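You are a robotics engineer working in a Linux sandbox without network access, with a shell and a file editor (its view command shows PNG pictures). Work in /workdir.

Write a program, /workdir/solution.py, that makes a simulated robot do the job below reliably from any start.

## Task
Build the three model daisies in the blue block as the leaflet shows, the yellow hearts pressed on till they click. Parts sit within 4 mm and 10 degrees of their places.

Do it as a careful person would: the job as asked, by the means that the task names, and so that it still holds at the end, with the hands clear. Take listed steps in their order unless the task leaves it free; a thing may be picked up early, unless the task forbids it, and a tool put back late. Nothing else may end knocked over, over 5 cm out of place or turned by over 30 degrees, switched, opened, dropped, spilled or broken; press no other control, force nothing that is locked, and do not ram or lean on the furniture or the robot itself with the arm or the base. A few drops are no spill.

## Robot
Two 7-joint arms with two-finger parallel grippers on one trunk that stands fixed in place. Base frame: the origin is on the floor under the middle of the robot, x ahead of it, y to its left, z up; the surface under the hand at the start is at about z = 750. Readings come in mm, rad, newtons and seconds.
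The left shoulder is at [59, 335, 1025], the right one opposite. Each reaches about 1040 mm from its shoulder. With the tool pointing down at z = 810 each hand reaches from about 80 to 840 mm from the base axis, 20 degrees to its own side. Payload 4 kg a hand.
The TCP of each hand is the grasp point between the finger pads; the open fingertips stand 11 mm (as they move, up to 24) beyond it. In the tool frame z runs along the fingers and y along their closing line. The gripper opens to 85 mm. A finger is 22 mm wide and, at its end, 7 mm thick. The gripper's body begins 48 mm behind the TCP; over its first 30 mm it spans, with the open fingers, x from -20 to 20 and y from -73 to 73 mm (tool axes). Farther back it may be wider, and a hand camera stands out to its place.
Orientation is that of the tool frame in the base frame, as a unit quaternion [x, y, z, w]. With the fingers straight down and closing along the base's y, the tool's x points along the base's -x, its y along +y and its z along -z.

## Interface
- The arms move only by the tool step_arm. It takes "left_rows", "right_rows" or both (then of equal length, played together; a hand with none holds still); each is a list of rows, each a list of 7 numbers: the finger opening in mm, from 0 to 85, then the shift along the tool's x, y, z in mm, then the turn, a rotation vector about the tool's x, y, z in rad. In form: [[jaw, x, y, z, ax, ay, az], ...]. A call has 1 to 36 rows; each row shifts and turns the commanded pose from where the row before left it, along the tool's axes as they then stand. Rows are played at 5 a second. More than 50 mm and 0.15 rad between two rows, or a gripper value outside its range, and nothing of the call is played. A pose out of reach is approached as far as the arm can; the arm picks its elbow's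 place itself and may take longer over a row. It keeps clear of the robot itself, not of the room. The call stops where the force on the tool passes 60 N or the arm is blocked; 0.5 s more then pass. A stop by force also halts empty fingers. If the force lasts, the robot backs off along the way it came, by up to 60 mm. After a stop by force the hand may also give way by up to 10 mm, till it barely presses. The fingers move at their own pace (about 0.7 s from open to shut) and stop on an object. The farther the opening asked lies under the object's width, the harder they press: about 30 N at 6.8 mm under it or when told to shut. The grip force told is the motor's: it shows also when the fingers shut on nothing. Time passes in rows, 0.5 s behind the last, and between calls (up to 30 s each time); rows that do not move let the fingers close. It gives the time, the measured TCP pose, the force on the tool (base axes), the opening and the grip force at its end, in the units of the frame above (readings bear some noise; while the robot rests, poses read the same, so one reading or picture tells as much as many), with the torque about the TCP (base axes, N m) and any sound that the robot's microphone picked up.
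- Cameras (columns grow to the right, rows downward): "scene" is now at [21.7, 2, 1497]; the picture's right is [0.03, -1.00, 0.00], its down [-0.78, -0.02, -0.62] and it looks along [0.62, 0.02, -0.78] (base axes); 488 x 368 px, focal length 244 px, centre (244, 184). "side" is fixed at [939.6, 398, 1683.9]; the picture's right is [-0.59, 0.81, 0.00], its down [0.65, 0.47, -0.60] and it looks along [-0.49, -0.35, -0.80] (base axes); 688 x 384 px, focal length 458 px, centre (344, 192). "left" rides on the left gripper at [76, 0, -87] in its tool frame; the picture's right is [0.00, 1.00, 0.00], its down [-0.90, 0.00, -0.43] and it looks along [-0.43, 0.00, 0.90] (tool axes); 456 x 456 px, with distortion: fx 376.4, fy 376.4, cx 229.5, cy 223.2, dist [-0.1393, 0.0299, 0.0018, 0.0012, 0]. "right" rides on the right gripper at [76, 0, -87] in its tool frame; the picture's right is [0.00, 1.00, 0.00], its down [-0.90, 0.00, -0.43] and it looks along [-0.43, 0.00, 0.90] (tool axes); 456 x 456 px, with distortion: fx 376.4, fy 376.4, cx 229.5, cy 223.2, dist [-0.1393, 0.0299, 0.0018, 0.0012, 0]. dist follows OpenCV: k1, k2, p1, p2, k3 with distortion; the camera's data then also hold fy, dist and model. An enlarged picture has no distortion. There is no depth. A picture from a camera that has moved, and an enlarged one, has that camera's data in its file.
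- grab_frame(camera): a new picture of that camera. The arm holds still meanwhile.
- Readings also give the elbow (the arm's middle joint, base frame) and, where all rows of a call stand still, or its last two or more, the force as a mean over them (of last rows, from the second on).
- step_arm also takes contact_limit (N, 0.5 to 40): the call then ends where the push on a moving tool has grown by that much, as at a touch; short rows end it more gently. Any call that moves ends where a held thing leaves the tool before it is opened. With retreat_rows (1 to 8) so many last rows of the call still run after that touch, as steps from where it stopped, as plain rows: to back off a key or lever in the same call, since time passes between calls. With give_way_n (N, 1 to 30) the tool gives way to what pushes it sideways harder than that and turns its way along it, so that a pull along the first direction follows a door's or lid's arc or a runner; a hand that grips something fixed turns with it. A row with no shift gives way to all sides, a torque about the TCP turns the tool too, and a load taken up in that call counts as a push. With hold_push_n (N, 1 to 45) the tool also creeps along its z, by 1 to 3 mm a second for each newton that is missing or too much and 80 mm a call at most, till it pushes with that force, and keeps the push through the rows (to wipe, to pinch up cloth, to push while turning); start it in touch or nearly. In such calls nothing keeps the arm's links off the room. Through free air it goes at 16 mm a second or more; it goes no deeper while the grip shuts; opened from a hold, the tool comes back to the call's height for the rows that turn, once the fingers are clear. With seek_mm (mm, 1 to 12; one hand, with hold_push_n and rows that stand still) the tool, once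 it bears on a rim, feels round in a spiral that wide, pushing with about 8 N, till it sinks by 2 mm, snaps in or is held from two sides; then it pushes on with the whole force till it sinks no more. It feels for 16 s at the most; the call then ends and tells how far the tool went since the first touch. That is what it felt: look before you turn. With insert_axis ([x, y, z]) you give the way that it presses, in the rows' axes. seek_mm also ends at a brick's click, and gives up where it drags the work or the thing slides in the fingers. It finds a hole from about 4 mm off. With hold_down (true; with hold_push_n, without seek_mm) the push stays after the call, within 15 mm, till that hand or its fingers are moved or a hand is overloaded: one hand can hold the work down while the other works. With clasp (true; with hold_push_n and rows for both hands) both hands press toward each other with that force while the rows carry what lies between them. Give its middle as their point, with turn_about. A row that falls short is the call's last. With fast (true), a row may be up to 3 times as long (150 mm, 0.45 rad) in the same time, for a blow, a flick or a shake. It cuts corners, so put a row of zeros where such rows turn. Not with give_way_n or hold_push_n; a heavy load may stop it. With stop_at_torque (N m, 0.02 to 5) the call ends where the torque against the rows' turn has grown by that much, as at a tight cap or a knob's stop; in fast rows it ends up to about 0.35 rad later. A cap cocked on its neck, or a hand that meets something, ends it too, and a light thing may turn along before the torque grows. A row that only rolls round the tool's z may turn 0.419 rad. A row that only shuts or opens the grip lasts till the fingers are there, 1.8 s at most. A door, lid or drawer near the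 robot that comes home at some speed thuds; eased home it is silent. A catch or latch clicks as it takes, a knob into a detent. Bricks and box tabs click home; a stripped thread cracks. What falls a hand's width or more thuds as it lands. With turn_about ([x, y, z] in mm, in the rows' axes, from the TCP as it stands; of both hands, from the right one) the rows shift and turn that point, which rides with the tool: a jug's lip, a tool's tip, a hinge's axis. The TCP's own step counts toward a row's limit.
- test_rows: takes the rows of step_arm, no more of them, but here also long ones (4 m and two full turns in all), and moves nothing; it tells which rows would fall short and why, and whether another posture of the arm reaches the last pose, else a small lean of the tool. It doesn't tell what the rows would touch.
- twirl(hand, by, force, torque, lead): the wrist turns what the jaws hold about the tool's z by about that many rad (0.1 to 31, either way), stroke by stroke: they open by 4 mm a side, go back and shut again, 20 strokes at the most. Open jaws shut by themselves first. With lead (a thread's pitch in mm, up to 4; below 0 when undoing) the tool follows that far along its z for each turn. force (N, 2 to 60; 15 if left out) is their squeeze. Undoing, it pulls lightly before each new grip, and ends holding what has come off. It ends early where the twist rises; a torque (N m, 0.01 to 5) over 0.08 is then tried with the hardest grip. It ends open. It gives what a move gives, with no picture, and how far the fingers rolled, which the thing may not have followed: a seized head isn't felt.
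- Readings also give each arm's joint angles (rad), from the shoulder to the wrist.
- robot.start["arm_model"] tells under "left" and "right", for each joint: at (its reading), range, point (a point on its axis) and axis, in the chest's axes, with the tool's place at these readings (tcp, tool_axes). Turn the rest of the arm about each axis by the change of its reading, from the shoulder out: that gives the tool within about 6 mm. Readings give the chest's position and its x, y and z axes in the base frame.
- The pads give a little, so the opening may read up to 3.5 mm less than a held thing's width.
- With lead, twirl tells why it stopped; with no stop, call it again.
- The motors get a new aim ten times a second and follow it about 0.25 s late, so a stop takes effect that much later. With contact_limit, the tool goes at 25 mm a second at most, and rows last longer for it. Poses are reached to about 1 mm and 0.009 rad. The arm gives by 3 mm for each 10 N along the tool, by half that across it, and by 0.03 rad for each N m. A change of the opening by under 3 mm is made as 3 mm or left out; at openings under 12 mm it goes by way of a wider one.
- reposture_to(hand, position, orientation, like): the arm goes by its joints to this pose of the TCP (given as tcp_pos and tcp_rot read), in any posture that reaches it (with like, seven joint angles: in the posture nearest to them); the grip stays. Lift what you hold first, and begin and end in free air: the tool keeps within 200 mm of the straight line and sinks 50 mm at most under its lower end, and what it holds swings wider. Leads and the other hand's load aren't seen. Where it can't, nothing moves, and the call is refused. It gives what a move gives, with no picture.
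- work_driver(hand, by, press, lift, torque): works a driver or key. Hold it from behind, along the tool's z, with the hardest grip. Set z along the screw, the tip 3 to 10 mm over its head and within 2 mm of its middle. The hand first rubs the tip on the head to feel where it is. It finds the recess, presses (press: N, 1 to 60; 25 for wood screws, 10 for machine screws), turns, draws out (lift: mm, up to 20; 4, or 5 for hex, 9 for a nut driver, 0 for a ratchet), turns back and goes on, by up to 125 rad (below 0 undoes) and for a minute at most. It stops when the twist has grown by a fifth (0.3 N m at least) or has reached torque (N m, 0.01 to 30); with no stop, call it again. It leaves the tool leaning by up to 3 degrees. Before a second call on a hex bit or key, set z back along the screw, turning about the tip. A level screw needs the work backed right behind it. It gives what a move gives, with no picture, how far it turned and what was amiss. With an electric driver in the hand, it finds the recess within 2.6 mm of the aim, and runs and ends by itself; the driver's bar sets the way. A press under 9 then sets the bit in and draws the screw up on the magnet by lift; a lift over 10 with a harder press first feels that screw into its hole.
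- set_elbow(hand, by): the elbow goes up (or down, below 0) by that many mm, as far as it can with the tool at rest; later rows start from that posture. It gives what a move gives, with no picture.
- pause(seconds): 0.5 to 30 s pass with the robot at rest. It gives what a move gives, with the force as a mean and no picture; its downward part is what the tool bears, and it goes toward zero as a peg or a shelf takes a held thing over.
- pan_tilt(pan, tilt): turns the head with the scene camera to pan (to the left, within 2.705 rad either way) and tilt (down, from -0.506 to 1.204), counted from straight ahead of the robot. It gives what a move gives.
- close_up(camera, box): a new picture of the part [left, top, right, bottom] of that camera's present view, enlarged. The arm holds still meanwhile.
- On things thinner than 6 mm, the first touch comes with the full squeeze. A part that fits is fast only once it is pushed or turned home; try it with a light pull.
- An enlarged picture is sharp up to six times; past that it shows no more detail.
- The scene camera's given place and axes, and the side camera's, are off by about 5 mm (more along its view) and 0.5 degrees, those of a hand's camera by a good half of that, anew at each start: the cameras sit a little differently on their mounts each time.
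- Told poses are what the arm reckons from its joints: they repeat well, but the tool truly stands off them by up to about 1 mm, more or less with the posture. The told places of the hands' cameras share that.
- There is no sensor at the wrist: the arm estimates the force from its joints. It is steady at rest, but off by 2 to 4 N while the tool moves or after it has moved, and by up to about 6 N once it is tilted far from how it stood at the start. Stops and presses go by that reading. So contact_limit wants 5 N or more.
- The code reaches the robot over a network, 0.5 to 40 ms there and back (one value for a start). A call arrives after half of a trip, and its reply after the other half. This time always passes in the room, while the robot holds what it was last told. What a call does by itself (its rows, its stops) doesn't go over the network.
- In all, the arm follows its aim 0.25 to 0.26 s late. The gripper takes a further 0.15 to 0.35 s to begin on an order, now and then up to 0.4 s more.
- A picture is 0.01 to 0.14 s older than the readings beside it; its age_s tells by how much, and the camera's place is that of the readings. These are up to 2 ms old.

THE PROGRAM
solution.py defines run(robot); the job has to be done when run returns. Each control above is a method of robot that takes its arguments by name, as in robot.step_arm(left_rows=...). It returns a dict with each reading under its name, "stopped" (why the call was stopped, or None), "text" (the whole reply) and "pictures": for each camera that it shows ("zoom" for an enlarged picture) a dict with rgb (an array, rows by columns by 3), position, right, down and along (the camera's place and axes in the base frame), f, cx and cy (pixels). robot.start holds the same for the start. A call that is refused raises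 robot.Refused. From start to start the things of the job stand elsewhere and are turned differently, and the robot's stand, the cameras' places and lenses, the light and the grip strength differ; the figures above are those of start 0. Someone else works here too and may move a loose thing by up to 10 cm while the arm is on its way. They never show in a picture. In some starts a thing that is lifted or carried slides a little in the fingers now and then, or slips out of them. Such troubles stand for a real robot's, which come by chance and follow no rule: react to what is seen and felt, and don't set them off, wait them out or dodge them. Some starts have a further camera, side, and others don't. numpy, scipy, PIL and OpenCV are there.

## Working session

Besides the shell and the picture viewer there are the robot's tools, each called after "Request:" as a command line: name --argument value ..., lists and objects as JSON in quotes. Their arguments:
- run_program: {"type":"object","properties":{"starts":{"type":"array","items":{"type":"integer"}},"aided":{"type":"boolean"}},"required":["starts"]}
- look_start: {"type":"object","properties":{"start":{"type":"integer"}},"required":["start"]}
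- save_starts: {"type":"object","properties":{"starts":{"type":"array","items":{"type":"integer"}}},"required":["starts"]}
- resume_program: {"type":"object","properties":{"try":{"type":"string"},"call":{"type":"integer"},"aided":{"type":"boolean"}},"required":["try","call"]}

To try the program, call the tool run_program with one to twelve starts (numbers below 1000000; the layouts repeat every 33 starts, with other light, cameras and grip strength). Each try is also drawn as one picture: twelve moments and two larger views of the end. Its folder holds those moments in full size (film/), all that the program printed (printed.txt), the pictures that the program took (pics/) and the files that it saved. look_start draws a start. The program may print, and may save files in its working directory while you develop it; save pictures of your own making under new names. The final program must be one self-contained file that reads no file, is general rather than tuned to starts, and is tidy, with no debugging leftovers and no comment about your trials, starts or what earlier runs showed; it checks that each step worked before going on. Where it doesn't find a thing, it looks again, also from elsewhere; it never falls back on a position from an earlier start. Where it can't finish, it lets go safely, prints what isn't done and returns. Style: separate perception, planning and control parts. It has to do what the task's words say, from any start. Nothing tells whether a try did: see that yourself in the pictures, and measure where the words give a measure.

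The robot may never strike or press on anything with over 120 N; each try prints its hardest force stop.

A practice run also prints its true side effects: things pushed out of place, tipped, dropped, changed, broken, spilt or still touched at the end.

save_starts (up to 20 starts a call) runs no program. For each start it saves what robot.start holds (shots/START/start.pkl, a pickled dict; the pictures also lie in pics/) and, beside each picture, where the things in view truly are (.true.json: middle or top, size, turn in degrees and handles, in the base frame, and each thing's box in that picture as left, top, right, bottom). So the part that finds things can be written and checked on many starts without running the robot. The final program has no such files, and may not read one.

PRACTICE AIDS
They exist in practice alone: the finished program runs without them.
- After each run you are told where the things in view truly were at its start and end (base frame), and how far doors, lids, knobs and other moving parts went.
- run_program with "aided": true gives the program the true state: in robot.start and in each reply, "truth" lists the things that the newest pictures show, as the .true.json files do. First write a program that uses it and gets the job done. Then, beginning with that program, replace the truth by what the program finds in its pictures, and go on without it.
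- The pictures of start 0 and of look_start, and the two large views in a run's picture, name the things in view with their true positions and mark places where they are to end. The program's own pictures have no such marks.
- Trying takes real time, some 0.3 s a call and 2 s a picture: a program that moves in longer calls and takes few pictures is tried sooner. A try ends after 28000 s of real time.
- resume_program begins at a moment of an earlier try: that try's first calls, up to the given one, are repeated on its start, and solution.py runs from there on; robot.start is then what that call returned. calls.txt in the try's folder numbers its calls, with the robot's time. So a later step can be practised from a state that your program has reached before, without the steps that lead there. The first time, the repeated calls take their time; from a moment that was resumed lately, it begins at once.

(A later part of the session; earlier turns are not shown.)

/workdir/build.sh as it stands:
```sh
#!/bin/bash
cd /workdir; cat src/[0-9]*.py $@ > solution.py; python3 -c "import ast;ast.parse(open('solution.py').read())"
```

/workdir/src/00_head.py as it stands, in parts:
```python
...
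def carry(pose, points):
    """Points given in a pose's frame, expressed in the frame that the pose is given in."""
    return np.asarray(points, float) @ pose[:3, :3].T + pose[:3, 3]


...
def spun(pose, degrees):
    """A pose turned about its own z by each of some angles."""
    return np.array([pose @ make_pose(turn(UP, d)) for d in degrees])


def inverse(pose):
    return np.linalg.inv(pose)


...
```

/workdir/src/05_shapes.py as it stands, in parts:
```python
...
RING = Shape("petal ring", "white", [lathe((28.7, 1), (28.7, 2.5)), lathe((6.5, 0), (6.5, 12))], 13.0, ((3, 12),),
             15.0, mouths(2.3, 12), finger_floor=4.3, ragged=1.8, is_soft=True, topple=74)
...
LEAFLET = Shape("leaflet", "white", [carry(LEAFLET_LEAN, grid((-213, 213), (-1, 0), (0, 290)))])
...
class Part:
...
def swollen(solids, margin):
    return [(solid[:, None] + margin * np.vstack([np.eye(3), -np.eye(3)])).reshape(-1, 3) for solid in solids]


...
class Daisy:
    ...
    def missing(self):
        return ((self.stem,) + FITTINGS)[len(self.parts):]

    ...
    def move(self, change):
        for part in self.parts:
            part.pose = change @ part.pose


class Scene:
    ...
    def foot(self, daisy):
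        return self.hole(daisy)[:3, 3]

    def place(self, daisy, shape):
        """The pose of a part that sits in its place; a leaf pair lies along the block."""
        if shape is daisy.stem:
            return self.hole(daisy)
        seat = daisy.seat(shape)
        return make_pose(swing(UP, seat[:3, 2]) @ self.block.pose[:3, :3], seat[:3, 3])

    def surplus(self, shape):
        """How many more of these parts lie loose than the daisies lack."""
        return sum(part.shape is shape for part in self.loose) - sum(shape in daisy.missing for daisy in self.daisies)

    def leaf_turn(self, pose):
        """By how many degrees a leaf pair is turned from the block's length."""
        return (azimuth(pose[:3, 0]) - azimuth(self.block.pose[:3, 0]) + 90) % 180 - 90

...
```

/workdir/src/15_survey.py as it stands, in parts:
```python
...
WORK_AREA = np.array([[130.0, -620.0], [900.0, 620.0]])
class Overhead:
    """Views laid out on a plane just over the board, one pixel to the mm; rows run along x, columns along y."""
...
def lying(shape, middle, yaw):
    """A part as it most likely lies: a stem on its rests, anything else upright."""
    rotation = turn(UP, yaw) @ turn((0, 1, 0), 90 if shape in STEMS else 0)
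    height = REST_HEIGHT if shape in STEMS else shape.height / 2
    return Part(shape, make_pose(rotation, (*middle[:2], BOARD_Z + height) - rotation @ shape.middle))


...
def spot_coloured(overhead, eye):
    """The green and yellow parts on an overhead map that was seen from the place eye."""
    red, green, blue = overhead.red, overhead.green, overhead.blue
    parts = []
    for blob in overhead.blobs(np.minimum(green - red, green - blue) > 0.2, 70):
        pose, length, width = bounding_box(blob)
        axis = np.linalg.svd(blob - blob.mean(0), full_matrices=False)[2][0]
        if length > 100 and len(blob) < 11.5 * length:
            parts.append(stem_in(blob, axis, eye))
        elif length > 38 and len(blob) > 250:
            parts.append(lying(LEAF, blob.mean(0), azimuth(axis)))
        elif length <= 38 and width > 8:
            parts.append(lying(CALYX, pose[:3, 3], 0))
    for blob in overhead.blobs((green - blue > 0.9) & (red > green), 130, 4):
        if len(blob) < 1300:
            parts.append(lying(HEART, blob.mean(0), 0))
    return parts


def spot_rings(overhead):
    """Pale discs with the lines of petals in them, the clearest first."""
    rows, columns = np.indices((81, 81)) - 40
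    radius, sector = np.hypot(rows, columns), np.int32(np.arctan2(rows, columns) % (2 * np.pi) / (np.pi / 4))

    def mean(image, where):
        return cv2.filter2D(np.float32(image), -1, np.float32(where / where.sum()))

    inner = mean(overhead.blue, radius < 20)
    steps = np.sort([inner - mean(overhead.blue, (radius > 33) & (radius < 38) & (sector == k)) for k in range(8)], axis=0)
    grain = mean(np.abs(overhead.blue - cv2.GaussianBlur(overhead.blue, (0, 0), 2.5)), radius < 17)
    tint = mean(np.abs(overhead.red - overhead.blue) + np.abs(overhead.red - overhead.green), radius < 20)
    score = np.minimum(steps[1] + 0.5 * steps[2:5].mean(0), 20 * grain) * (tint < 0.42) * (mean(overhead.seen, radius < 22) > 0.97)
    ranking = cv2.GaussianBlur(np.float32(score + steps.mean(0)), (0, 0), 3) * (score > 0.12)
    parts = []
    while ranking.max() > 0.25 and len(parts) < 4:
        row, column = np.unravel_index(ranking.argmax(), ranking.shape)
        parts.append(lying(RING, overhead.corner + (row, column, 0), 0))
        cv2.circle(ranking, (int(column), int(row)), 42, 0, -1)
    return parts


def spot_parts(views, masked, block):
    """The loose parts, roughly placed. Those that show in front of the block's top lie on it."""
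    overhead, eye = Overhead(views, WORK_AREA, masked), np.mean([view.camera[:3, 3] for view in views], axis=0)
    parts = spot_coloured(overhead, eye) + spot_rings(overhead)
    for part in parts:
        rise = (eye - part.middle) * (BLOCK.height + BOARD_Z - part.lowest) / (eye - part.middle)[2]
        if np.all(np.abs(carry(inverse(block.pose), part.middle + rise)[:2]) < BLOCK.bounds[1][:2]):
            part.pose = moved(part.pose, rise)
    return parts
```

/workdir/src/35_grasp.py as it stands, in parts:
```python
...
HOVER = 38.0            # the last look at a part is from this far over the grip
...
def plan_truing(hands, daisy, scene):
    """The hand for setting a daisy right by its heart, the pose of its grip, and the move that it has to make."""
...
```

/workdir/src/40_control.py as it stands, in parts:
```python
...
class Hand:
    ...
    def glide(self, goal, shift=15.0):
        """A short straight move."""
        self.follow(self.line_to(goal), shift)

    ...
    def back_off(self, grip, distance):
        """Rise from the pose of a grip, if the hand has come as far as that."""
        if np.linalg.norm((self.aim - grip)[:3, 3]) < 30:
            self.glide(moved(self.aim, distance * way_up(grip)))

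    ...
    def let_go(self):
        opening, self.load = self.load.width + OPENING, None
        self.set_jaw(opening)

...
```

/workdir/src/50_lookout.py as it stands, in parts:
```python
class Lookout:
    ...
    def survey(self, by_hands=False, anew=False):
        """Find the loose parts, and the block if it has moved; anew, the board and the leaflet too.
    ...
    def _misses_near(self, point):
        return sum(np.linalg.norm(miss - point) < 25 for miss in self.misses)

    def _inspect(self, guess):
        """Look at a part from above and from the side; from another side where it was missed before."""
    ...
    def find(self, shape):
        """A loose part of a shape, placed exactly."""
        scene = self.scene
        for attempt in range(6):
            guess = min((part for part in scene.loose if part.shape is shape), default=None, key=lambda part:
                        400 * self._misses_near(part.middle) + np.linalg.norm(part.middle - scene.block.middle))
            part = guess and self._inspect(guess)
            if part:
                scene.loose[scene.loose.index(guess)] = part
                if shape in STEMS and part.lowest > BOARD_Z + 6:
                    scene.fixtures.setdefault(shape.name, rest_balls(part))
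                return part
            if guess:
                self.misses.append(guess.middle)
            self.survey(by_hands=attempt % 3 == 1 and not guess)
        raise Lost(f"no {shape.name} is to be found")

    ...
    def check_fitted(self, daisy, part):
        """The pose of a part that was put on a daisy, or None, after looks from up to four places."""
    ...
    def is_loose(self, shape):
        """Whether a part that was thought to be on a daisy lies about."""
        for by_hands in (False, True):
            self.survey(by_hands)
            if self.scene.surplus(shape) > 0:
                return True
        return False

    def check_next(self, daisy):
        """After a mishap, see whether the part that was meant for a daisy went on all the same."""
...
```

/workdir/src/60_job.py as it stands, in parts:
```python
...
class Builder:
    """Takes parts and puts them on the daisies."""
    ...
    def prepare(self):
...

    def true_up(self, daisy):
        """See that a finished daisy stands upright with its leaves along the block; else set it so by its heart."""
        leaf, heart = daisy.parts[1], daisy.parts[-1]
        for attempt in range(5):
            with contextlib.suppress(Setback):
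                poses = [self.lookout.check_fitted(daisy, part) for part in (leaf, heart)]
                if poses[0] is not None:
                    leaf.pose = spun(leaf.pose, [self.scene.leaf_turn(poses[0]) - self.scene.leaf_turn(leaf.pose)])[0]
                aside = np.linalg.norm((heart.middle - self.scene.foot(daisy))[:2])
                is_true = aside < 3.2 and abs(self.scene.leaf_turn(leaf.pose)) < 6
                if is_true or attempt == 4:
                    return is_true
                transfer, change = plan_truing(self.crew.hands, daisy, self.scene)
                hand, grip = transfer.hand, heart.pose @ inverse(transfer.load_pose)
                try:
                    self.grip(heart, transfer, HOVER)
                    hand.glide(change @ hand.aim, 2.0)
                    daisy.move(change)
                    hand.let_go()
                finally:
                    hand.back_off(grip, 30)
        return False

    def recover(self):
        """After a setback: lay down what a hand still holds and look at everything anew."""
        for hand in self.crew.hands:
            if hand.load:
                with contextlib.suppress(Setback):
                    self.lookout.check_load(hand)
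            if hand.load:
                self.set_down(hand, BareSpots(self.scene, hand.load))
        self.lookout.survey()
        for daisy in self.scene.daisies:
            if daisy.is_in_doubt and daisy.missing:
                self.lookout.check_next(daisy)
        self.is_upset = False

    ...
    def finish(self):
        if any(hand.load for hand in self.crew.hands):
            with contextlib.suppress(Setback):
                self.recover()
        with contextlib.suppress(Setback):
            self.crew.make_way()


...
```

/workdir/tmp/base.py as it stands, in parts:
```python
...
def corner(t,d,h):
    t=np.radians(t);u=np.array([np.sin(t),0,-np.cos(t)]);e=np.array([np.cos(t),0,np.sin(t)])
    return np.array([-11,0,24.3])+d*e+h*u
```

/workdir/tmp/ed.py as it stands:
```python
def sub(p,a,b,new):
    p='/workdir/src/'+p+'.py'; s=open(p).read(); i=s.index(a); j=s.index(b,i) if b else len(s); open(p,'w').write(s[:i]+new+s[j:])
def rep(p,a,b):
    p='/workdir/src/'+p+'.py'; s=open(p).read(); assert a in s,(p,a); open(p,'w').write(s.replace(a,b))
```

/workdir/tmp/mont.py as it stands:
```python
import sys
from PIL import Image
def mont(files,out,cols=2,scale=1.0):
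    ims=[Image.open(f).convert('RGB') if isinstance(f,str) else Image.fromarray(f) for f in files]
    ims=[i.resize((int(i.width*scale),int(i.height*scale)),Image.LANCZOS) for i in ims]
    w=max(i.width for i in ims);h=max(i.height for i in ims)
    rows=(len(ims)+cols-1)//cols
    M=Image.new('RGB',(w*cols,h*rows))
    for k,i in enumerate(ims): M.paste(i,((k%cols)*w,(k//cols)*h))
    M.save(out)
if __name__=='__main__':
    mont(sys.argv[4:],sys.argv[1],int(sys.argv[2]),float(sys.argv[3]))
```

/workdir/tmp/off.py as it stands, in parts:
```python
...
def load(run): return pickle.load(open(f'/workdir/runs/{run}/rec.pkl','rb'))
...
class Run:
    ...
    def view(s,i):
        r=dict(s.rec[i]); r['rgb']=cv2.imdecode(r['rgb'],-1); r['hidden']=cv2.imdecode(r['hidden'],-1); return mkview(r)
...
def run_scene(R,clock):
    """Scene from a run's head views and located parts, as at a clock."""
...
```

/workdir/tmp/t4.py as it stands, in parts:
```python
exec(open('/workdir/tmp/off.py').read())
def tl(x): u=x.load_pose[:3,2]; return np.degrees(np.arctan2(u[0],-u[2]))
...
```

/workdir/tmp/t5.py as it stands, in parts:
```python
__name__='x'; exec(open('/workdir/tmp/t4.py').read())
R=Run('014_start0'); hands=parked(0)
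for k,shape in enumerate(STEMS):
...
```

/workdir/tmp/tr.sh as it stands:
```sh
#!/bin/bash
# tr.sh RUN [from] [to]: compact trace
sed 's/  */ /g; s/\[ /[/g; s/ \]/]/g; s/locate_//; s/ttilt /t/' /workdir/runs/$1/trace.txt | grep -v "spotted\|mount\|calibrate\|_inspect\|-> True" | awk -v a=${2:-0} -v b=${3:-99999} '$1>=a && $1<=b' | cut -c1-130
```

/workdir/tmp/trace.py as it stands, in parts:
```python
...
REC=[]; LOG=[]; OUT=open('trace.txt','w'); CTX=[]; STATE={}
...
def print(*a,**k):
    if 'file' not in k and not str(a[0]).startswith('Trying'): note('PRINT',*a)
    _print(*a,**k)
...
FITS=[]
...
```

```bash
cd /workdir && grep -c reconcile src/20_locate.py; cat > tmp/t3.py <<'E'
exec(open('/workdir/tmp/off.py').read())
src=open('/workdir/src/15_survey.py').read(); a=src.index('def spot_rings'); b=src.index('def spot_parts')
exec(src[a:b].replace("parts.append(lying(RING, overhead.corner + (row, column, 0), 0))","parts.append((row,column,ranking.max()))").replace('< 4:','< 7:'))
T=[];F=[];P=[]
for name in [f'023_start{s}' for s in (4,3,6,14,16,9)]+['014_start0']:
    R=Run(name); idx=[i for i,r in enumerate(R.rec) if r.get('head') and r['clock']<40]
    sc=run_scene(R,30); views=[R.view(i) for i in idx]
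    masked=[carry(sc.leaflet.pose,s) for s in LEAFLET.solids]
    tr=[t['centre'][:2] for i in idx for t in R.rec[i]['truth'] if 'ring' in t['name']]
    ov=Overhead(views,WORK_AREA,swollen(masked,8))
    for row,col,r in spot_rings(ov):
        p=ov.corner[:2]+(row,col); is_t=min(np.linalg.norm(p-t) for t in tr)<25
        pol=cv2.warpPolar(ov.blue,(40,96),(float(col),float(row)),40,cv2.INTER_LINEAR)
        ann=pol[:,14:24].mean(1).reshape(8,12).mean(1); out=pol[:,33:39].mean(1).reshape(8,12).mean(1)
        (T if is_t else F).append(np.r_[r,np.sort(ann-out)[[0,1,2,3]],np.ptp(ann),np.std(ann)])
print(np.array(T).min(0),np.array(T).max(0),len(T)); print(np.array(F))
E
python3 tmp/t3.py
```

```text
3
[0.61 0.11 0.14 0.25 0.3  0.02 0.01] [1.08 0.48 0.49 0.5  0.51 0.22 0.07] 21
[[ 0.51 -0.23  0.13  0.24  0.25  0.43  0.18]
 [ 0.51  0.04  0.11  0.14  0.19  0.33  0.12]
 [ 0.5  -0.24  0.1   0.15  0.16  0.45  0.19]
 [ 0.5  -0.1   0.03  0.05  0.1   0.52  0.2 ]
 [ 1.04 -0.29 -0.19  0.87  1.06  0.75  0.31]
 [ 0.66 -0.21  0.15  0.34  0.38  0.23  0.08]
 [ 0.55  0.03  0.16  0.18  0.23  0.41  0.15]
 [ 0.54 -0.1  -0.04  0.13  0.16  0.65  0.23]
 [ 1.01 -0.32 -0.13  0.16  0.4   0.76  0.26]
 [ 0.48  0.18  0.25  0.27  0.36  0.12  0.03]
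 [ 0.45  0.03  0.09  0.11  0.14  0.21  0.06]
 [ 0.4   0.1   0.1   0.1   0.1   0.14  0.05]
 [ 0.81 -0.07  0.25  0.33  0.4   0.63  0.24]
 [ 0.79 -0.46  0.28  0.35  0.36  0.68  0.25]
 [ 0.63 -0.15 -0.03  0.21  0.38  0.88  0.29]
 [ 0.54 -0.27 -0.25  0.19  0.26  0.68  0.24]
 [ 0.66  0.03  0.17  0.18  0.28  0.51  0.22]
 [ 0.62 -0.08 -0.03  0.2   0.23  0.47  0.18]
 [ 0.55  0.09  0.17  0.21  0.25  0.53  0.14]
 [ 0.54  0.08  0.12  0.14  0.19  0.48  0.17]
 [ 0.47 -0.01  0.29  0.31  0.31  0.62  0.24]
 [ 0.36 -0.01  0.03  0.07  0.15  0.28  0.07]
 [ 0.35 -0.14 -0.13  0.1   0.15  0.45  0.17]
 [ 0.34 -0.01  0.04  0.14  0.19  0.32  0.11]
 [ 0.63  0.05  0.15  0.21  0.27  0.46  0.17]
 [ 0.59 -0.24  0.03  0.2   0.23  0.46  0.19]
 [ 0.55 -0.2  -0.15  0.2   0.23  0.51  0.2 ]
 [ 0.53  0.14  0.23  0.25  0.25  0.18  0.06]]
```

```bash
cd /workdir && cat > tmp/e1.py <<'E'
exec(open('/workdir/tmp/ed.py').read())
sub('15_survey','''    inner = mean(overhead.blue, radius < 20)''','''    parts = []
    while ranking''','''    def sectors(inner, outer):
        return np.array([mean(overhead.blue, (radius > inner) & (radius < outer) & (sector == k)) for k in range(8)])

    steps = np.sort(mean(overhead.blue, radius < 20) - sectors(33, 38), axis=0)
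    grain = mean(np.abs(overhead.blue - cv2.GaussianBlur(overhead.blue, (0, 0), 2.5)), radius < 17)
    tint = mean(np.abs(overhead.red - overhead.blue) + np.abs(overhead.red - overhead.green), radius < 20)
    score = np.minimum(steps[1] + 0.5 * steps[2:5].mean(0), 20 * grain)
    score *= (tint < 0.42) & (mean(overhead.seen, radius < 22) > 0.97)
    ranking = score + steps.mean(0) - 2.5 * sectors(14, 24).std(0)
    ranking = cv2.GaussianBlur(np.float32(ranking), (0, 0), 3) * (score > 0.12)
''')
rep('15_survey','''"""Pale discs with the lines of petals in them, the clearest first."""''','''"""Evenly pale discs with the lines of petals in them, the clearest first."""''')
rep('15_survey','while ranking.max() > 0.25 and len(parts) < 4:','while ranking.max() > 0.22 and len(parts) < 5:')
sub('50_lookout','''        for attempt in range(6):
            guess =''','''            part = guess and self._inspect''','''        for attempt in range(9):
            guesses = [part for part in scene.loose if part.shape is shape]
            guess = min(guesses, key=lambda part: self._misses_near(part.middle), default=None)
''')
rep('50_lookout','''            self.survey(by_hands=attempt % 3 == 1 and not guess)''','''            self.survey(by_hands=attempt % 3 == 2)''')
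rep('50_lookout','''            if self.scene.surplus(shape) > 0:
                return True
        return False''','''            if self.scene.surplus(shape) > 0:
                self.scene.loose = [part for part in self.scene.loose if part.shape is not shape or self._inspect(part)]
            if self.scene.surplus(shape) > 0:
                return True
        return False''')
E
python3 tmp/e1.py; cat > tmp/t3.py <<'E'
exec(open('/workdir/tmp/off.py').read())
src=open('/workdir/src/15_survey.py').read(); a=src.index('def spot_rings'); b=src.index('def spot_parts')
exec(src[a:b].replace("parts.append(lying(RING, overhead.corner + (row, column, 0), 0))","parts.append((row,column,ranking.max()))"))
for name in [f'023_start{s}' for s in (4,3,6,14,16,9)]+['014_start0']:
    R=Run(name); idx=[i for i,r in enumerate(R.rec) if r.get('head') and r['clock']<40]
    sc=run_scene(R,30); views=[R.view(i) for i in idx]
    masked=[carry(sc.leaflet.pose,s) for s in LEAFLET.solids]
    tr=[t['centre'][:2] for i in idx for t in R.rec[i]['truth'] if 'ring' in t['name']]
    ov=Overhead(views,WORK_AREA,swollen(masked,8))
    print(name,[(round(float(r),2),int(min(np.linalg.norm(ov.corner[:2]+(row,col)-t) for t in tr))) for row,col,r in spot_rings(ov)])
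E
python3 tmp/t3.py; for s in 4 9; do python3 - $s <<'E'
import sys; exec(open('/workdir/tmp/off.py').read())
s=sys.argv[1]; R=Run(f'023_start{s}'); y={'4':-160,'9':-80}[s]; last=None
for r in R.rec:
    for t in r['truth'] or []:
        if 'leaf' in t['name'] and t['centre'][2]>820 and abs(t['centre'][1]-y)<12 and t['yaw']!=last: last=t['yaw']; print(f"{r['clock']:.0f}:{last}",end=' ')
print()
E
done
```

```text
023_start4 [(0.8, 5), (0.66, 5), (0.38, 4), (0.3, 729), (0.28, 946)]
023_start3 [(0.96, 14), (0.94, 12), (0.92, 12), (0.5, 346), (0.32, 298)]
023_start6 [(0.94, 2), (0.92, 4), (0.86, 3), (0.33, 394), (0.27, 180)]
023_start14 [(0.88, 8), (0.87, 8), (0.74, 11)]
023_start16 [(0.74, 11), (0.71, 10), (0.69, 11)]
023_start9 [(0.84, 5), (0.83, 5), (0.61, 8)]
014_start0 [(0.89, 2), (0.86, 4), (0.52, 6), (0.29, 503), (0.25, 572)]
393:-90.0 1074:-114.0 1281:-116.0 
408:-90.0 1070:-105.0 
```

```bash
cd /workdir && cat > tmp/e1.py <<'E'
exec(open('/workdir/tmp/ed.py').read())
sub('60_job','    def true_up','    def recover','''    def set_true(self, daisy):
        """Take a finished daisy by its heart, stand it upright and turn its leaves along the block."""
        heart = daisy.parts[-1]
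        transfer, change = plan_truing(self.crew.hands, daisy, self.scene)
        hand, grip = transfer.hand, heart.pose @ inverse(transfer.load_pose)
        try:
            self.grip(heart, transfer, HOVER)
            hand.glide(change @ hand.aim, 2.0)
            daisy.move(change)
        finally:
            if hand.load:
                hand.let_go()
            hand.back_off(grip, 30)

    def true_up(self, daisy):
        """Look a finished daisy over and set it right. Returns whether it was then seen to stand true."""
        leaf, heart = daisy.parts[1], daisy.parts[-1]
        for tries_left in reversed(range(6)):
            seen = [self.lookout.check_fitted(daisy, part) for part in (leaf, heart)]
            if seen[0] is not None:
                leaf.pose = spun(leaf.pose, [self.scene.leaf_turn(seen[0]) - self.scene.leaf_turn(leaf.pose)])[0]
            aside = np.linalg.norm((heart.middle - self.scene.foot(daisy))[:2])
            is_true = aside < 3.0 and abs(self.scene.leaf_turn(leaf.pose)) < 6
            if is_true and all(pose is not None for pose in seen):
                return True
            with contextlib.suppress(Setback):
                if tries_left and not is_true:
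                    self.set_true(daisy)
        return False

''')
E
python3 tmp/e1.py; grep -h "true_up short" runs/023_start{4,9}/trace.txt; cat > tmp/dev4.py <<'E'

def run(robot):
  try:
    b=Builder(robot); b.prepare(); sc=b.scene; sc.loose=[]
    for d in sc.daisies:
        while d.missing: d.parts.append(Part(d.missing[0],sc.place(d,d.missing[0])))
    for d in sorted(sc.daisies,key=lambda d:d.stem.height): print(d.stem.name,b.true_up(d))
    b.finish()
  except Exception: traceback.print_exc()
  pickle.dump(LOG,open('log.pkl','wb')); pickle.dump(REC,open('rec.pkl','wb')); pickle.dump(FITS,open('fits.pkl','wb'))
E
./build.sh tmp/trace.py tmp/dev4.py
```

```text
1167.5 true_up short #617
 998.5 true_up short #510
```

Request:
resume_program --try "023_start4" --call 617 --aided true

```text
start 4: the program ran to its end; ended at 1168 s after 0 calls; force stops 0; side effects: none; picture: runs/024_start4/film.png
truly, at the start (base frame, mm): stoneware flower block middle [545.0, -80.0, 779.0], turned -90.0 degrees; short daisy stem middle [354.0, -113.0, 778.0], turned 0.0 degrees; daisy leaf pair middle [586.0, 135.0, 769.0], turned 118.0 degrees; daisy calyx middle [421.0, 281.0, 755.0], turned -155.0 degrees; daisy petal ring middle [376.0, -356.0, 768.0], turned -178.0 degrees; tall daisy stem middle [444.0, -78.0, 778.0], turned 0.0 degrees; daisy leaf pair middle [427.0, 103.0, 769.0], turned -70.0 degrees; daisy calyx middle [329.0, 262.0, 768.0], turned -120.0 degrees; daisy petal ring middle [463.0, -437.0, 766.0], turned -98.0 degrees; medium daisy stem middle [399.0, -96.0, 778.0], turned 0.0 degrees; daisy leaf pair middle [326.0, 29.0, 769.0], turned 145.0 degrees; daisy calyx middle [543.0, 243.0, 768.0], turned -59.0 degrees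; daisy petal ring middle [609.0, -347.0, 768.0], turned -55.0 degrees; daisy heart middle [306.0, -216.0, 770.0], turned 79.0 degrees; daisy heart middle [379.0, -467.0, 758.0], turned -49.0 degrees; daisy heart middle [402.0, -297.0, 770.0], turned -29.0 degrees
truly, at the end (base frame, mm): stoneware flower block middle [545.0, -80.0, 779.0], turned -90.0 degrees; short daisy stem middle [545.0, 1.0, 839.0], turned 31.0 degrees; daisy leaf pair middle [542.0, -160.0, 871.0], turned -114.0 degrees; daisy calyx middle [541.0, -162.0, 924.0], turned 118.0 degrees; daisy petal ring middle [540.0, -161.0, 935.0], turned -72.0 degrees; tall daisy stem middle [542.0, -78.0, 874.0], turned 16.0 degrees; daisy leaf pair middle [544.0, 1.0, 835.0], turned 91.0 degrees; daisy calyx middle [539.0, -78.0, 959.0], turned 108.0 degrees; daisy petal ring middle [538.0, -78.0, 970.0], turned 53.0 degrees; medium daisy stem middle [543.0, -161.0, 857.0], turned 1.0 degrees; daisy leaf pair middle [541.0, -78.0, 905.0], turned 90.0 degrees; daisy calyx middle [545.0, 0.0, 889.0], turned 144.0 degrees; daisy petal ring middle [545.0, 0.0, 900.0], turned -129.0 degrees; daisy heart middle [538.0, -77.0, 976.0], turned 141.0 degrees; daisy heart middle [540.0, -162.0, 941.0], turned -171.0 degrees; daisy heart middle [545.0, 1.0, 906.0], turned 20.0 degrees
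Traceback (most recent call last):
  File "solution.py", line 2274, in run
    b=Builder(robot); b.prepare(); sc=b.scene; sc.loose=[]
  File "solution.py", line 1890, in __init__
    self.crew = Crew(self.link, self.scene)
                ~~~~^^^^^^^^^^^^^^^^^^^^^^^
  File "solution.py", line 1600, in __init__
    self.hands = [Hand(link, "left"), Hand(link, "right")]
                  ~~~~^^^^^^^^^^^^^^
  File "solution.py", line 1430, in __init__
    self.lens = link.readings["pictures"][side]
                ~~~~~~~~~~~~~~~~~~~~~~~~~^^^^^^
KeyError: 'left'
```

```bash
cd /workdir && python3 - <<'E'
s=open('tmp/dev4.py').read()
s=s.replace("  try:\n","  try:\n    S=pickle.load(open('/workdir/shots/4/start.pkl','rb')); robot.start={**S,**robot.start,'pictures':S['pictures']}\n",1)
open('tmp/dev4.py','w').write(s)
E
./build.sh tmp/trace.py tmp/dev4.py
```

```text
(no output)
```

Request:
resume_program --try "023_start4" --call 617 --aided true

```text
start 4: the program ran to its end; ended at 1486 s after 151 calls; force stops 0; side effects: none; picture: runs/025_start4/film.png
truly, at the start (base frame, mm): stoneware flower block middle [545.0, -80.0, 779.0], turned -90.0 degrees; short daisy stem middle [354.0, -113.0, 778.0], turned 0.0 degrees; daisy leaf pair middle [586.0, 135.0, 769.0], turned 118.0 degrees; daisy calyx middle [421.0, 281.0, 755.0], turned -155.0 degrees; daisy petal ring middle [376.0, -356.0, 768.0], turned -178.0 degrees; tall daisy stem middle [444.0, -78.0, 778.0], turned 0.0 degrees; daisy leaf pair middle [427.0, 103.0, 769.0], turned -70.0 degrees; daisy calyx middle [329.0, 262.0, 768.0], turned -120.0 degrees; daisy petal ring middle [463.0, -437.0, 766.0], turned -98.0 degrees; medium daisy stem middle [399.0, -96.0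, 778.0], turned 0.0 degrees; daisy leaf pair middle [326.0, 29.0, 769.0], turned 145.0 degrees; daisy calyx middle [543.0, 243.0, 768.0], turned -59.0 degrees; daisy petal ring middle [609.0, -347.0, 768.0], turned -55.0 degrees; daisy heart middle [306.0, -216.0, 770.0], turned 79.0 degrees; daisy heart middle [379.0, -467.0, 758.0], turned -49.0 degrees; daisy heart middle [402.0, -297.0, 770.0], turned -29.0 degrees
truly, at the end (base frame, mm): stoneware flower block middle [545.0, -80.0, 779.0], turned -90.0 degrees; short daisy stem middle [544.0, 1.0, 839.0], turned 32.0 degrees; daisy leaf pair middle [545.0, -160.0, 870.0], turned -91.0 degrees; daisy petal ring middle [546.0, -160.0, 935.0], turned -48.0 degrees; tall daisy stem middle [544.0, -77.0, 874.0], turned 15.0 degrees; daisy leaf pair middle [544.0, 1.0, 836.0], turned 91.0 degrees; daisy petal ring middle [544.0, -75.0, 970.0], turned 53.0 degrees; medium daisy stem middle [545.0, -160.0, 856.0], turned 25.0 degrees; daisy leaf pair middle [544.0, -76.0, 905.0], turned 90.0 degrees; daisy petal ring middle [542.0, 2.0, 900.0], turned -129.0 degrees; daisy heart middle [544.0, -74.0, 976.0], turned 141.0 degrees; daisy heart middle [545.0, -160.0, 941.0], turned -148.0 degrees; daisy heart middle [542.0, 2.0, 906.0], turned 20.0 degrees
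short stem True
medium stem True
tall stem True
```

```bash
cd /workdir && tmp/tr.sh 025_start4 | cut -c1-120
```

```text
1186.7 survey 
1196.1 block s 0.65 d [0.4 0.1 0.] turn 0.2 tilt 0.0 | err [-2.5 2.8 0.] t0 [0]
1196.1 true_up short #26
1200.0 SETBACK the right hand has no view of [542. 3. 836.]
1210.6 fitted s 0.49 0.38 0.76 d [1.5 -1.5 -2.2] turn 179.3 tilt 2.6 | err [-0.1 0.3 -1.7] t0 [1]
1216.8 fitted s 0.95 0.95 d [-1. 1.2 -1.8] turn 3.3 tilt 1.5 | err [-0.4 -0.2 -1.4] t0 [2]
1216.8 grip heart@[544.7 0.8 906.5] left cost 3.2 tilt 33 38.00 
1226.2 relocate s 0.98 d [-0.2 -0.7 0.] turn 0.0 tilt 1.3 | err [-0.5 -0.9 0.5] t0 [3]
1232.2 width 20.6 24.3
1244.7 fitted s 0.78 0.78 d [1.4 -1.3 -1.2] turn 1.9 tilt 1.8 | err [-0.2 0.5 -1.7] t1 [4]
1255.9 fitted s 0.92 0.94 d [-2.8 2.7 -1.6] turn 3.7 tilt 2.0 | err [0.3 0.1 -1.2] t1 [5]
1255.9 PRINT short stem True
1255.9 true_up medium #53
1264.3 SETBACK the left hand has no view of [543. -157. 870.]
1273.7 fitted s 0.27 0.70 0.70 d [-1. -3.4 -0.5] turn 155.7 tilt 1.8 | err [-0.4 -0.6 -1.] t2 [6]
1287.0 fitted s 0.94 0.94 d [-2.1 2.6 -2.6] turn 2.1 tilt 2.6 | err [-1.2 1.6 -2.2] t2 [7]
1287.0 grip heart@[538.8 -160.4 941.4] right cost 3.6 tilt 24 38.00 
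1295.1 relocate s 0.98 d [1.6 0.3 0.] turn 0.0 tilt 1.6 | err [0.4 1.8 0.4] t2 [8]
1300.8 width 20.3 24.7
1319.7 fitted s 0.66 0.69 d [2. -1.6 -2.1] turn 2.9 tilt 2.8 | err [-1.5 1.3 -1.6] t0 [9]
1331.9 fitted s 0.93 0.94 d [-2.5 -0. -2.2] turn 2.3 tilt 1.3 | err [-1.1 1. -1.8] t0 [10]
1331.9 grip heart@[546.3 -158.2 941.4] right cost 3.2 tilt 33 38.00 
1338.2 relocate s 0.99 d [-0.4 -0.2 0.] turn 0.0 tilt 1.0 | err [-0.2 1.6 0.4] t0 [11]
1344.4 width 20.3 24.5
1362.8 fitted s 0.69 0.70 d [0.5 -1. -2.1] turn 2.0 tilt 1.9 | err [-0.9 0.8 -2.6] t1 [12]
1374.3 fitted s 0.93 0.95 d [-1.6 0.5 -2.6] turn 1.9 tilt 1.5 | err [-1.2 1.2 -2.2] t1 [13]
1374.3 PRINT medium stem True
1374.3 true_up tall #102
1386.4 fitted s 0.74 0.80 d [-3.8 -0.2 -2.1] turn 0.9 tilt 0.7 | err [-1.3 1.6 -1.6] t2 [14]
1398.5 fitted s 0.94 0.95 d [0.4 1.4 -2.6] turn 1.3 tilt 2.9 | err [-1. 0.8 -2.2] t2 [15]
1398.5 grip heart@[537. -76.1 976.4] left cost 3.1 tilt 33 38.00 
1411.7 relocate s 0.99 d [1.3 -1.7 0.] turn 0.0 tilt 1.5 | err [0.3 -0.9 0.4] t2 [16]
1417.4 width 21.7 28.6
1435.8 fitted s 0.74 0.74 d [2.6 -2.3 -0.9] turn 0.9 tilt 0.8 | err [0.1 0.5 -0.4] t0 [17]
1441.7 fitted s 0.94 0.94 d [-2.8 2.9 -1.7] turn 2.1 tilt 0.8 | err [-0.1 -0.5 -1.3] t0 [18]
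1441.7 grip heart@[546.2 -81.2 976.4] left cost 3.0 tilt 33 38.00 
1448.2 relocate s 0.98 d [-1.2 1.8 0.] turn 0.0 tilt 0.9 | err [-0.1 -0.5 0.4] t0 [19]
1454.4 width 21.7 28.6
1472.7 fitted s 0.75 0.76 d [1.4 0.9 -0.6] turn 1.6 tilt 1.6 | err [-0.1 -0.2 -0.1] t2 [20]
1478.6 fitted s 0.94 0.94 d [-1.1 1.1 -1.9] turn 1.9 tilt 2.1 | err [-0.5 -0.6 -1.5] t2 [21]
1478.6 PRINT tall stem True
```

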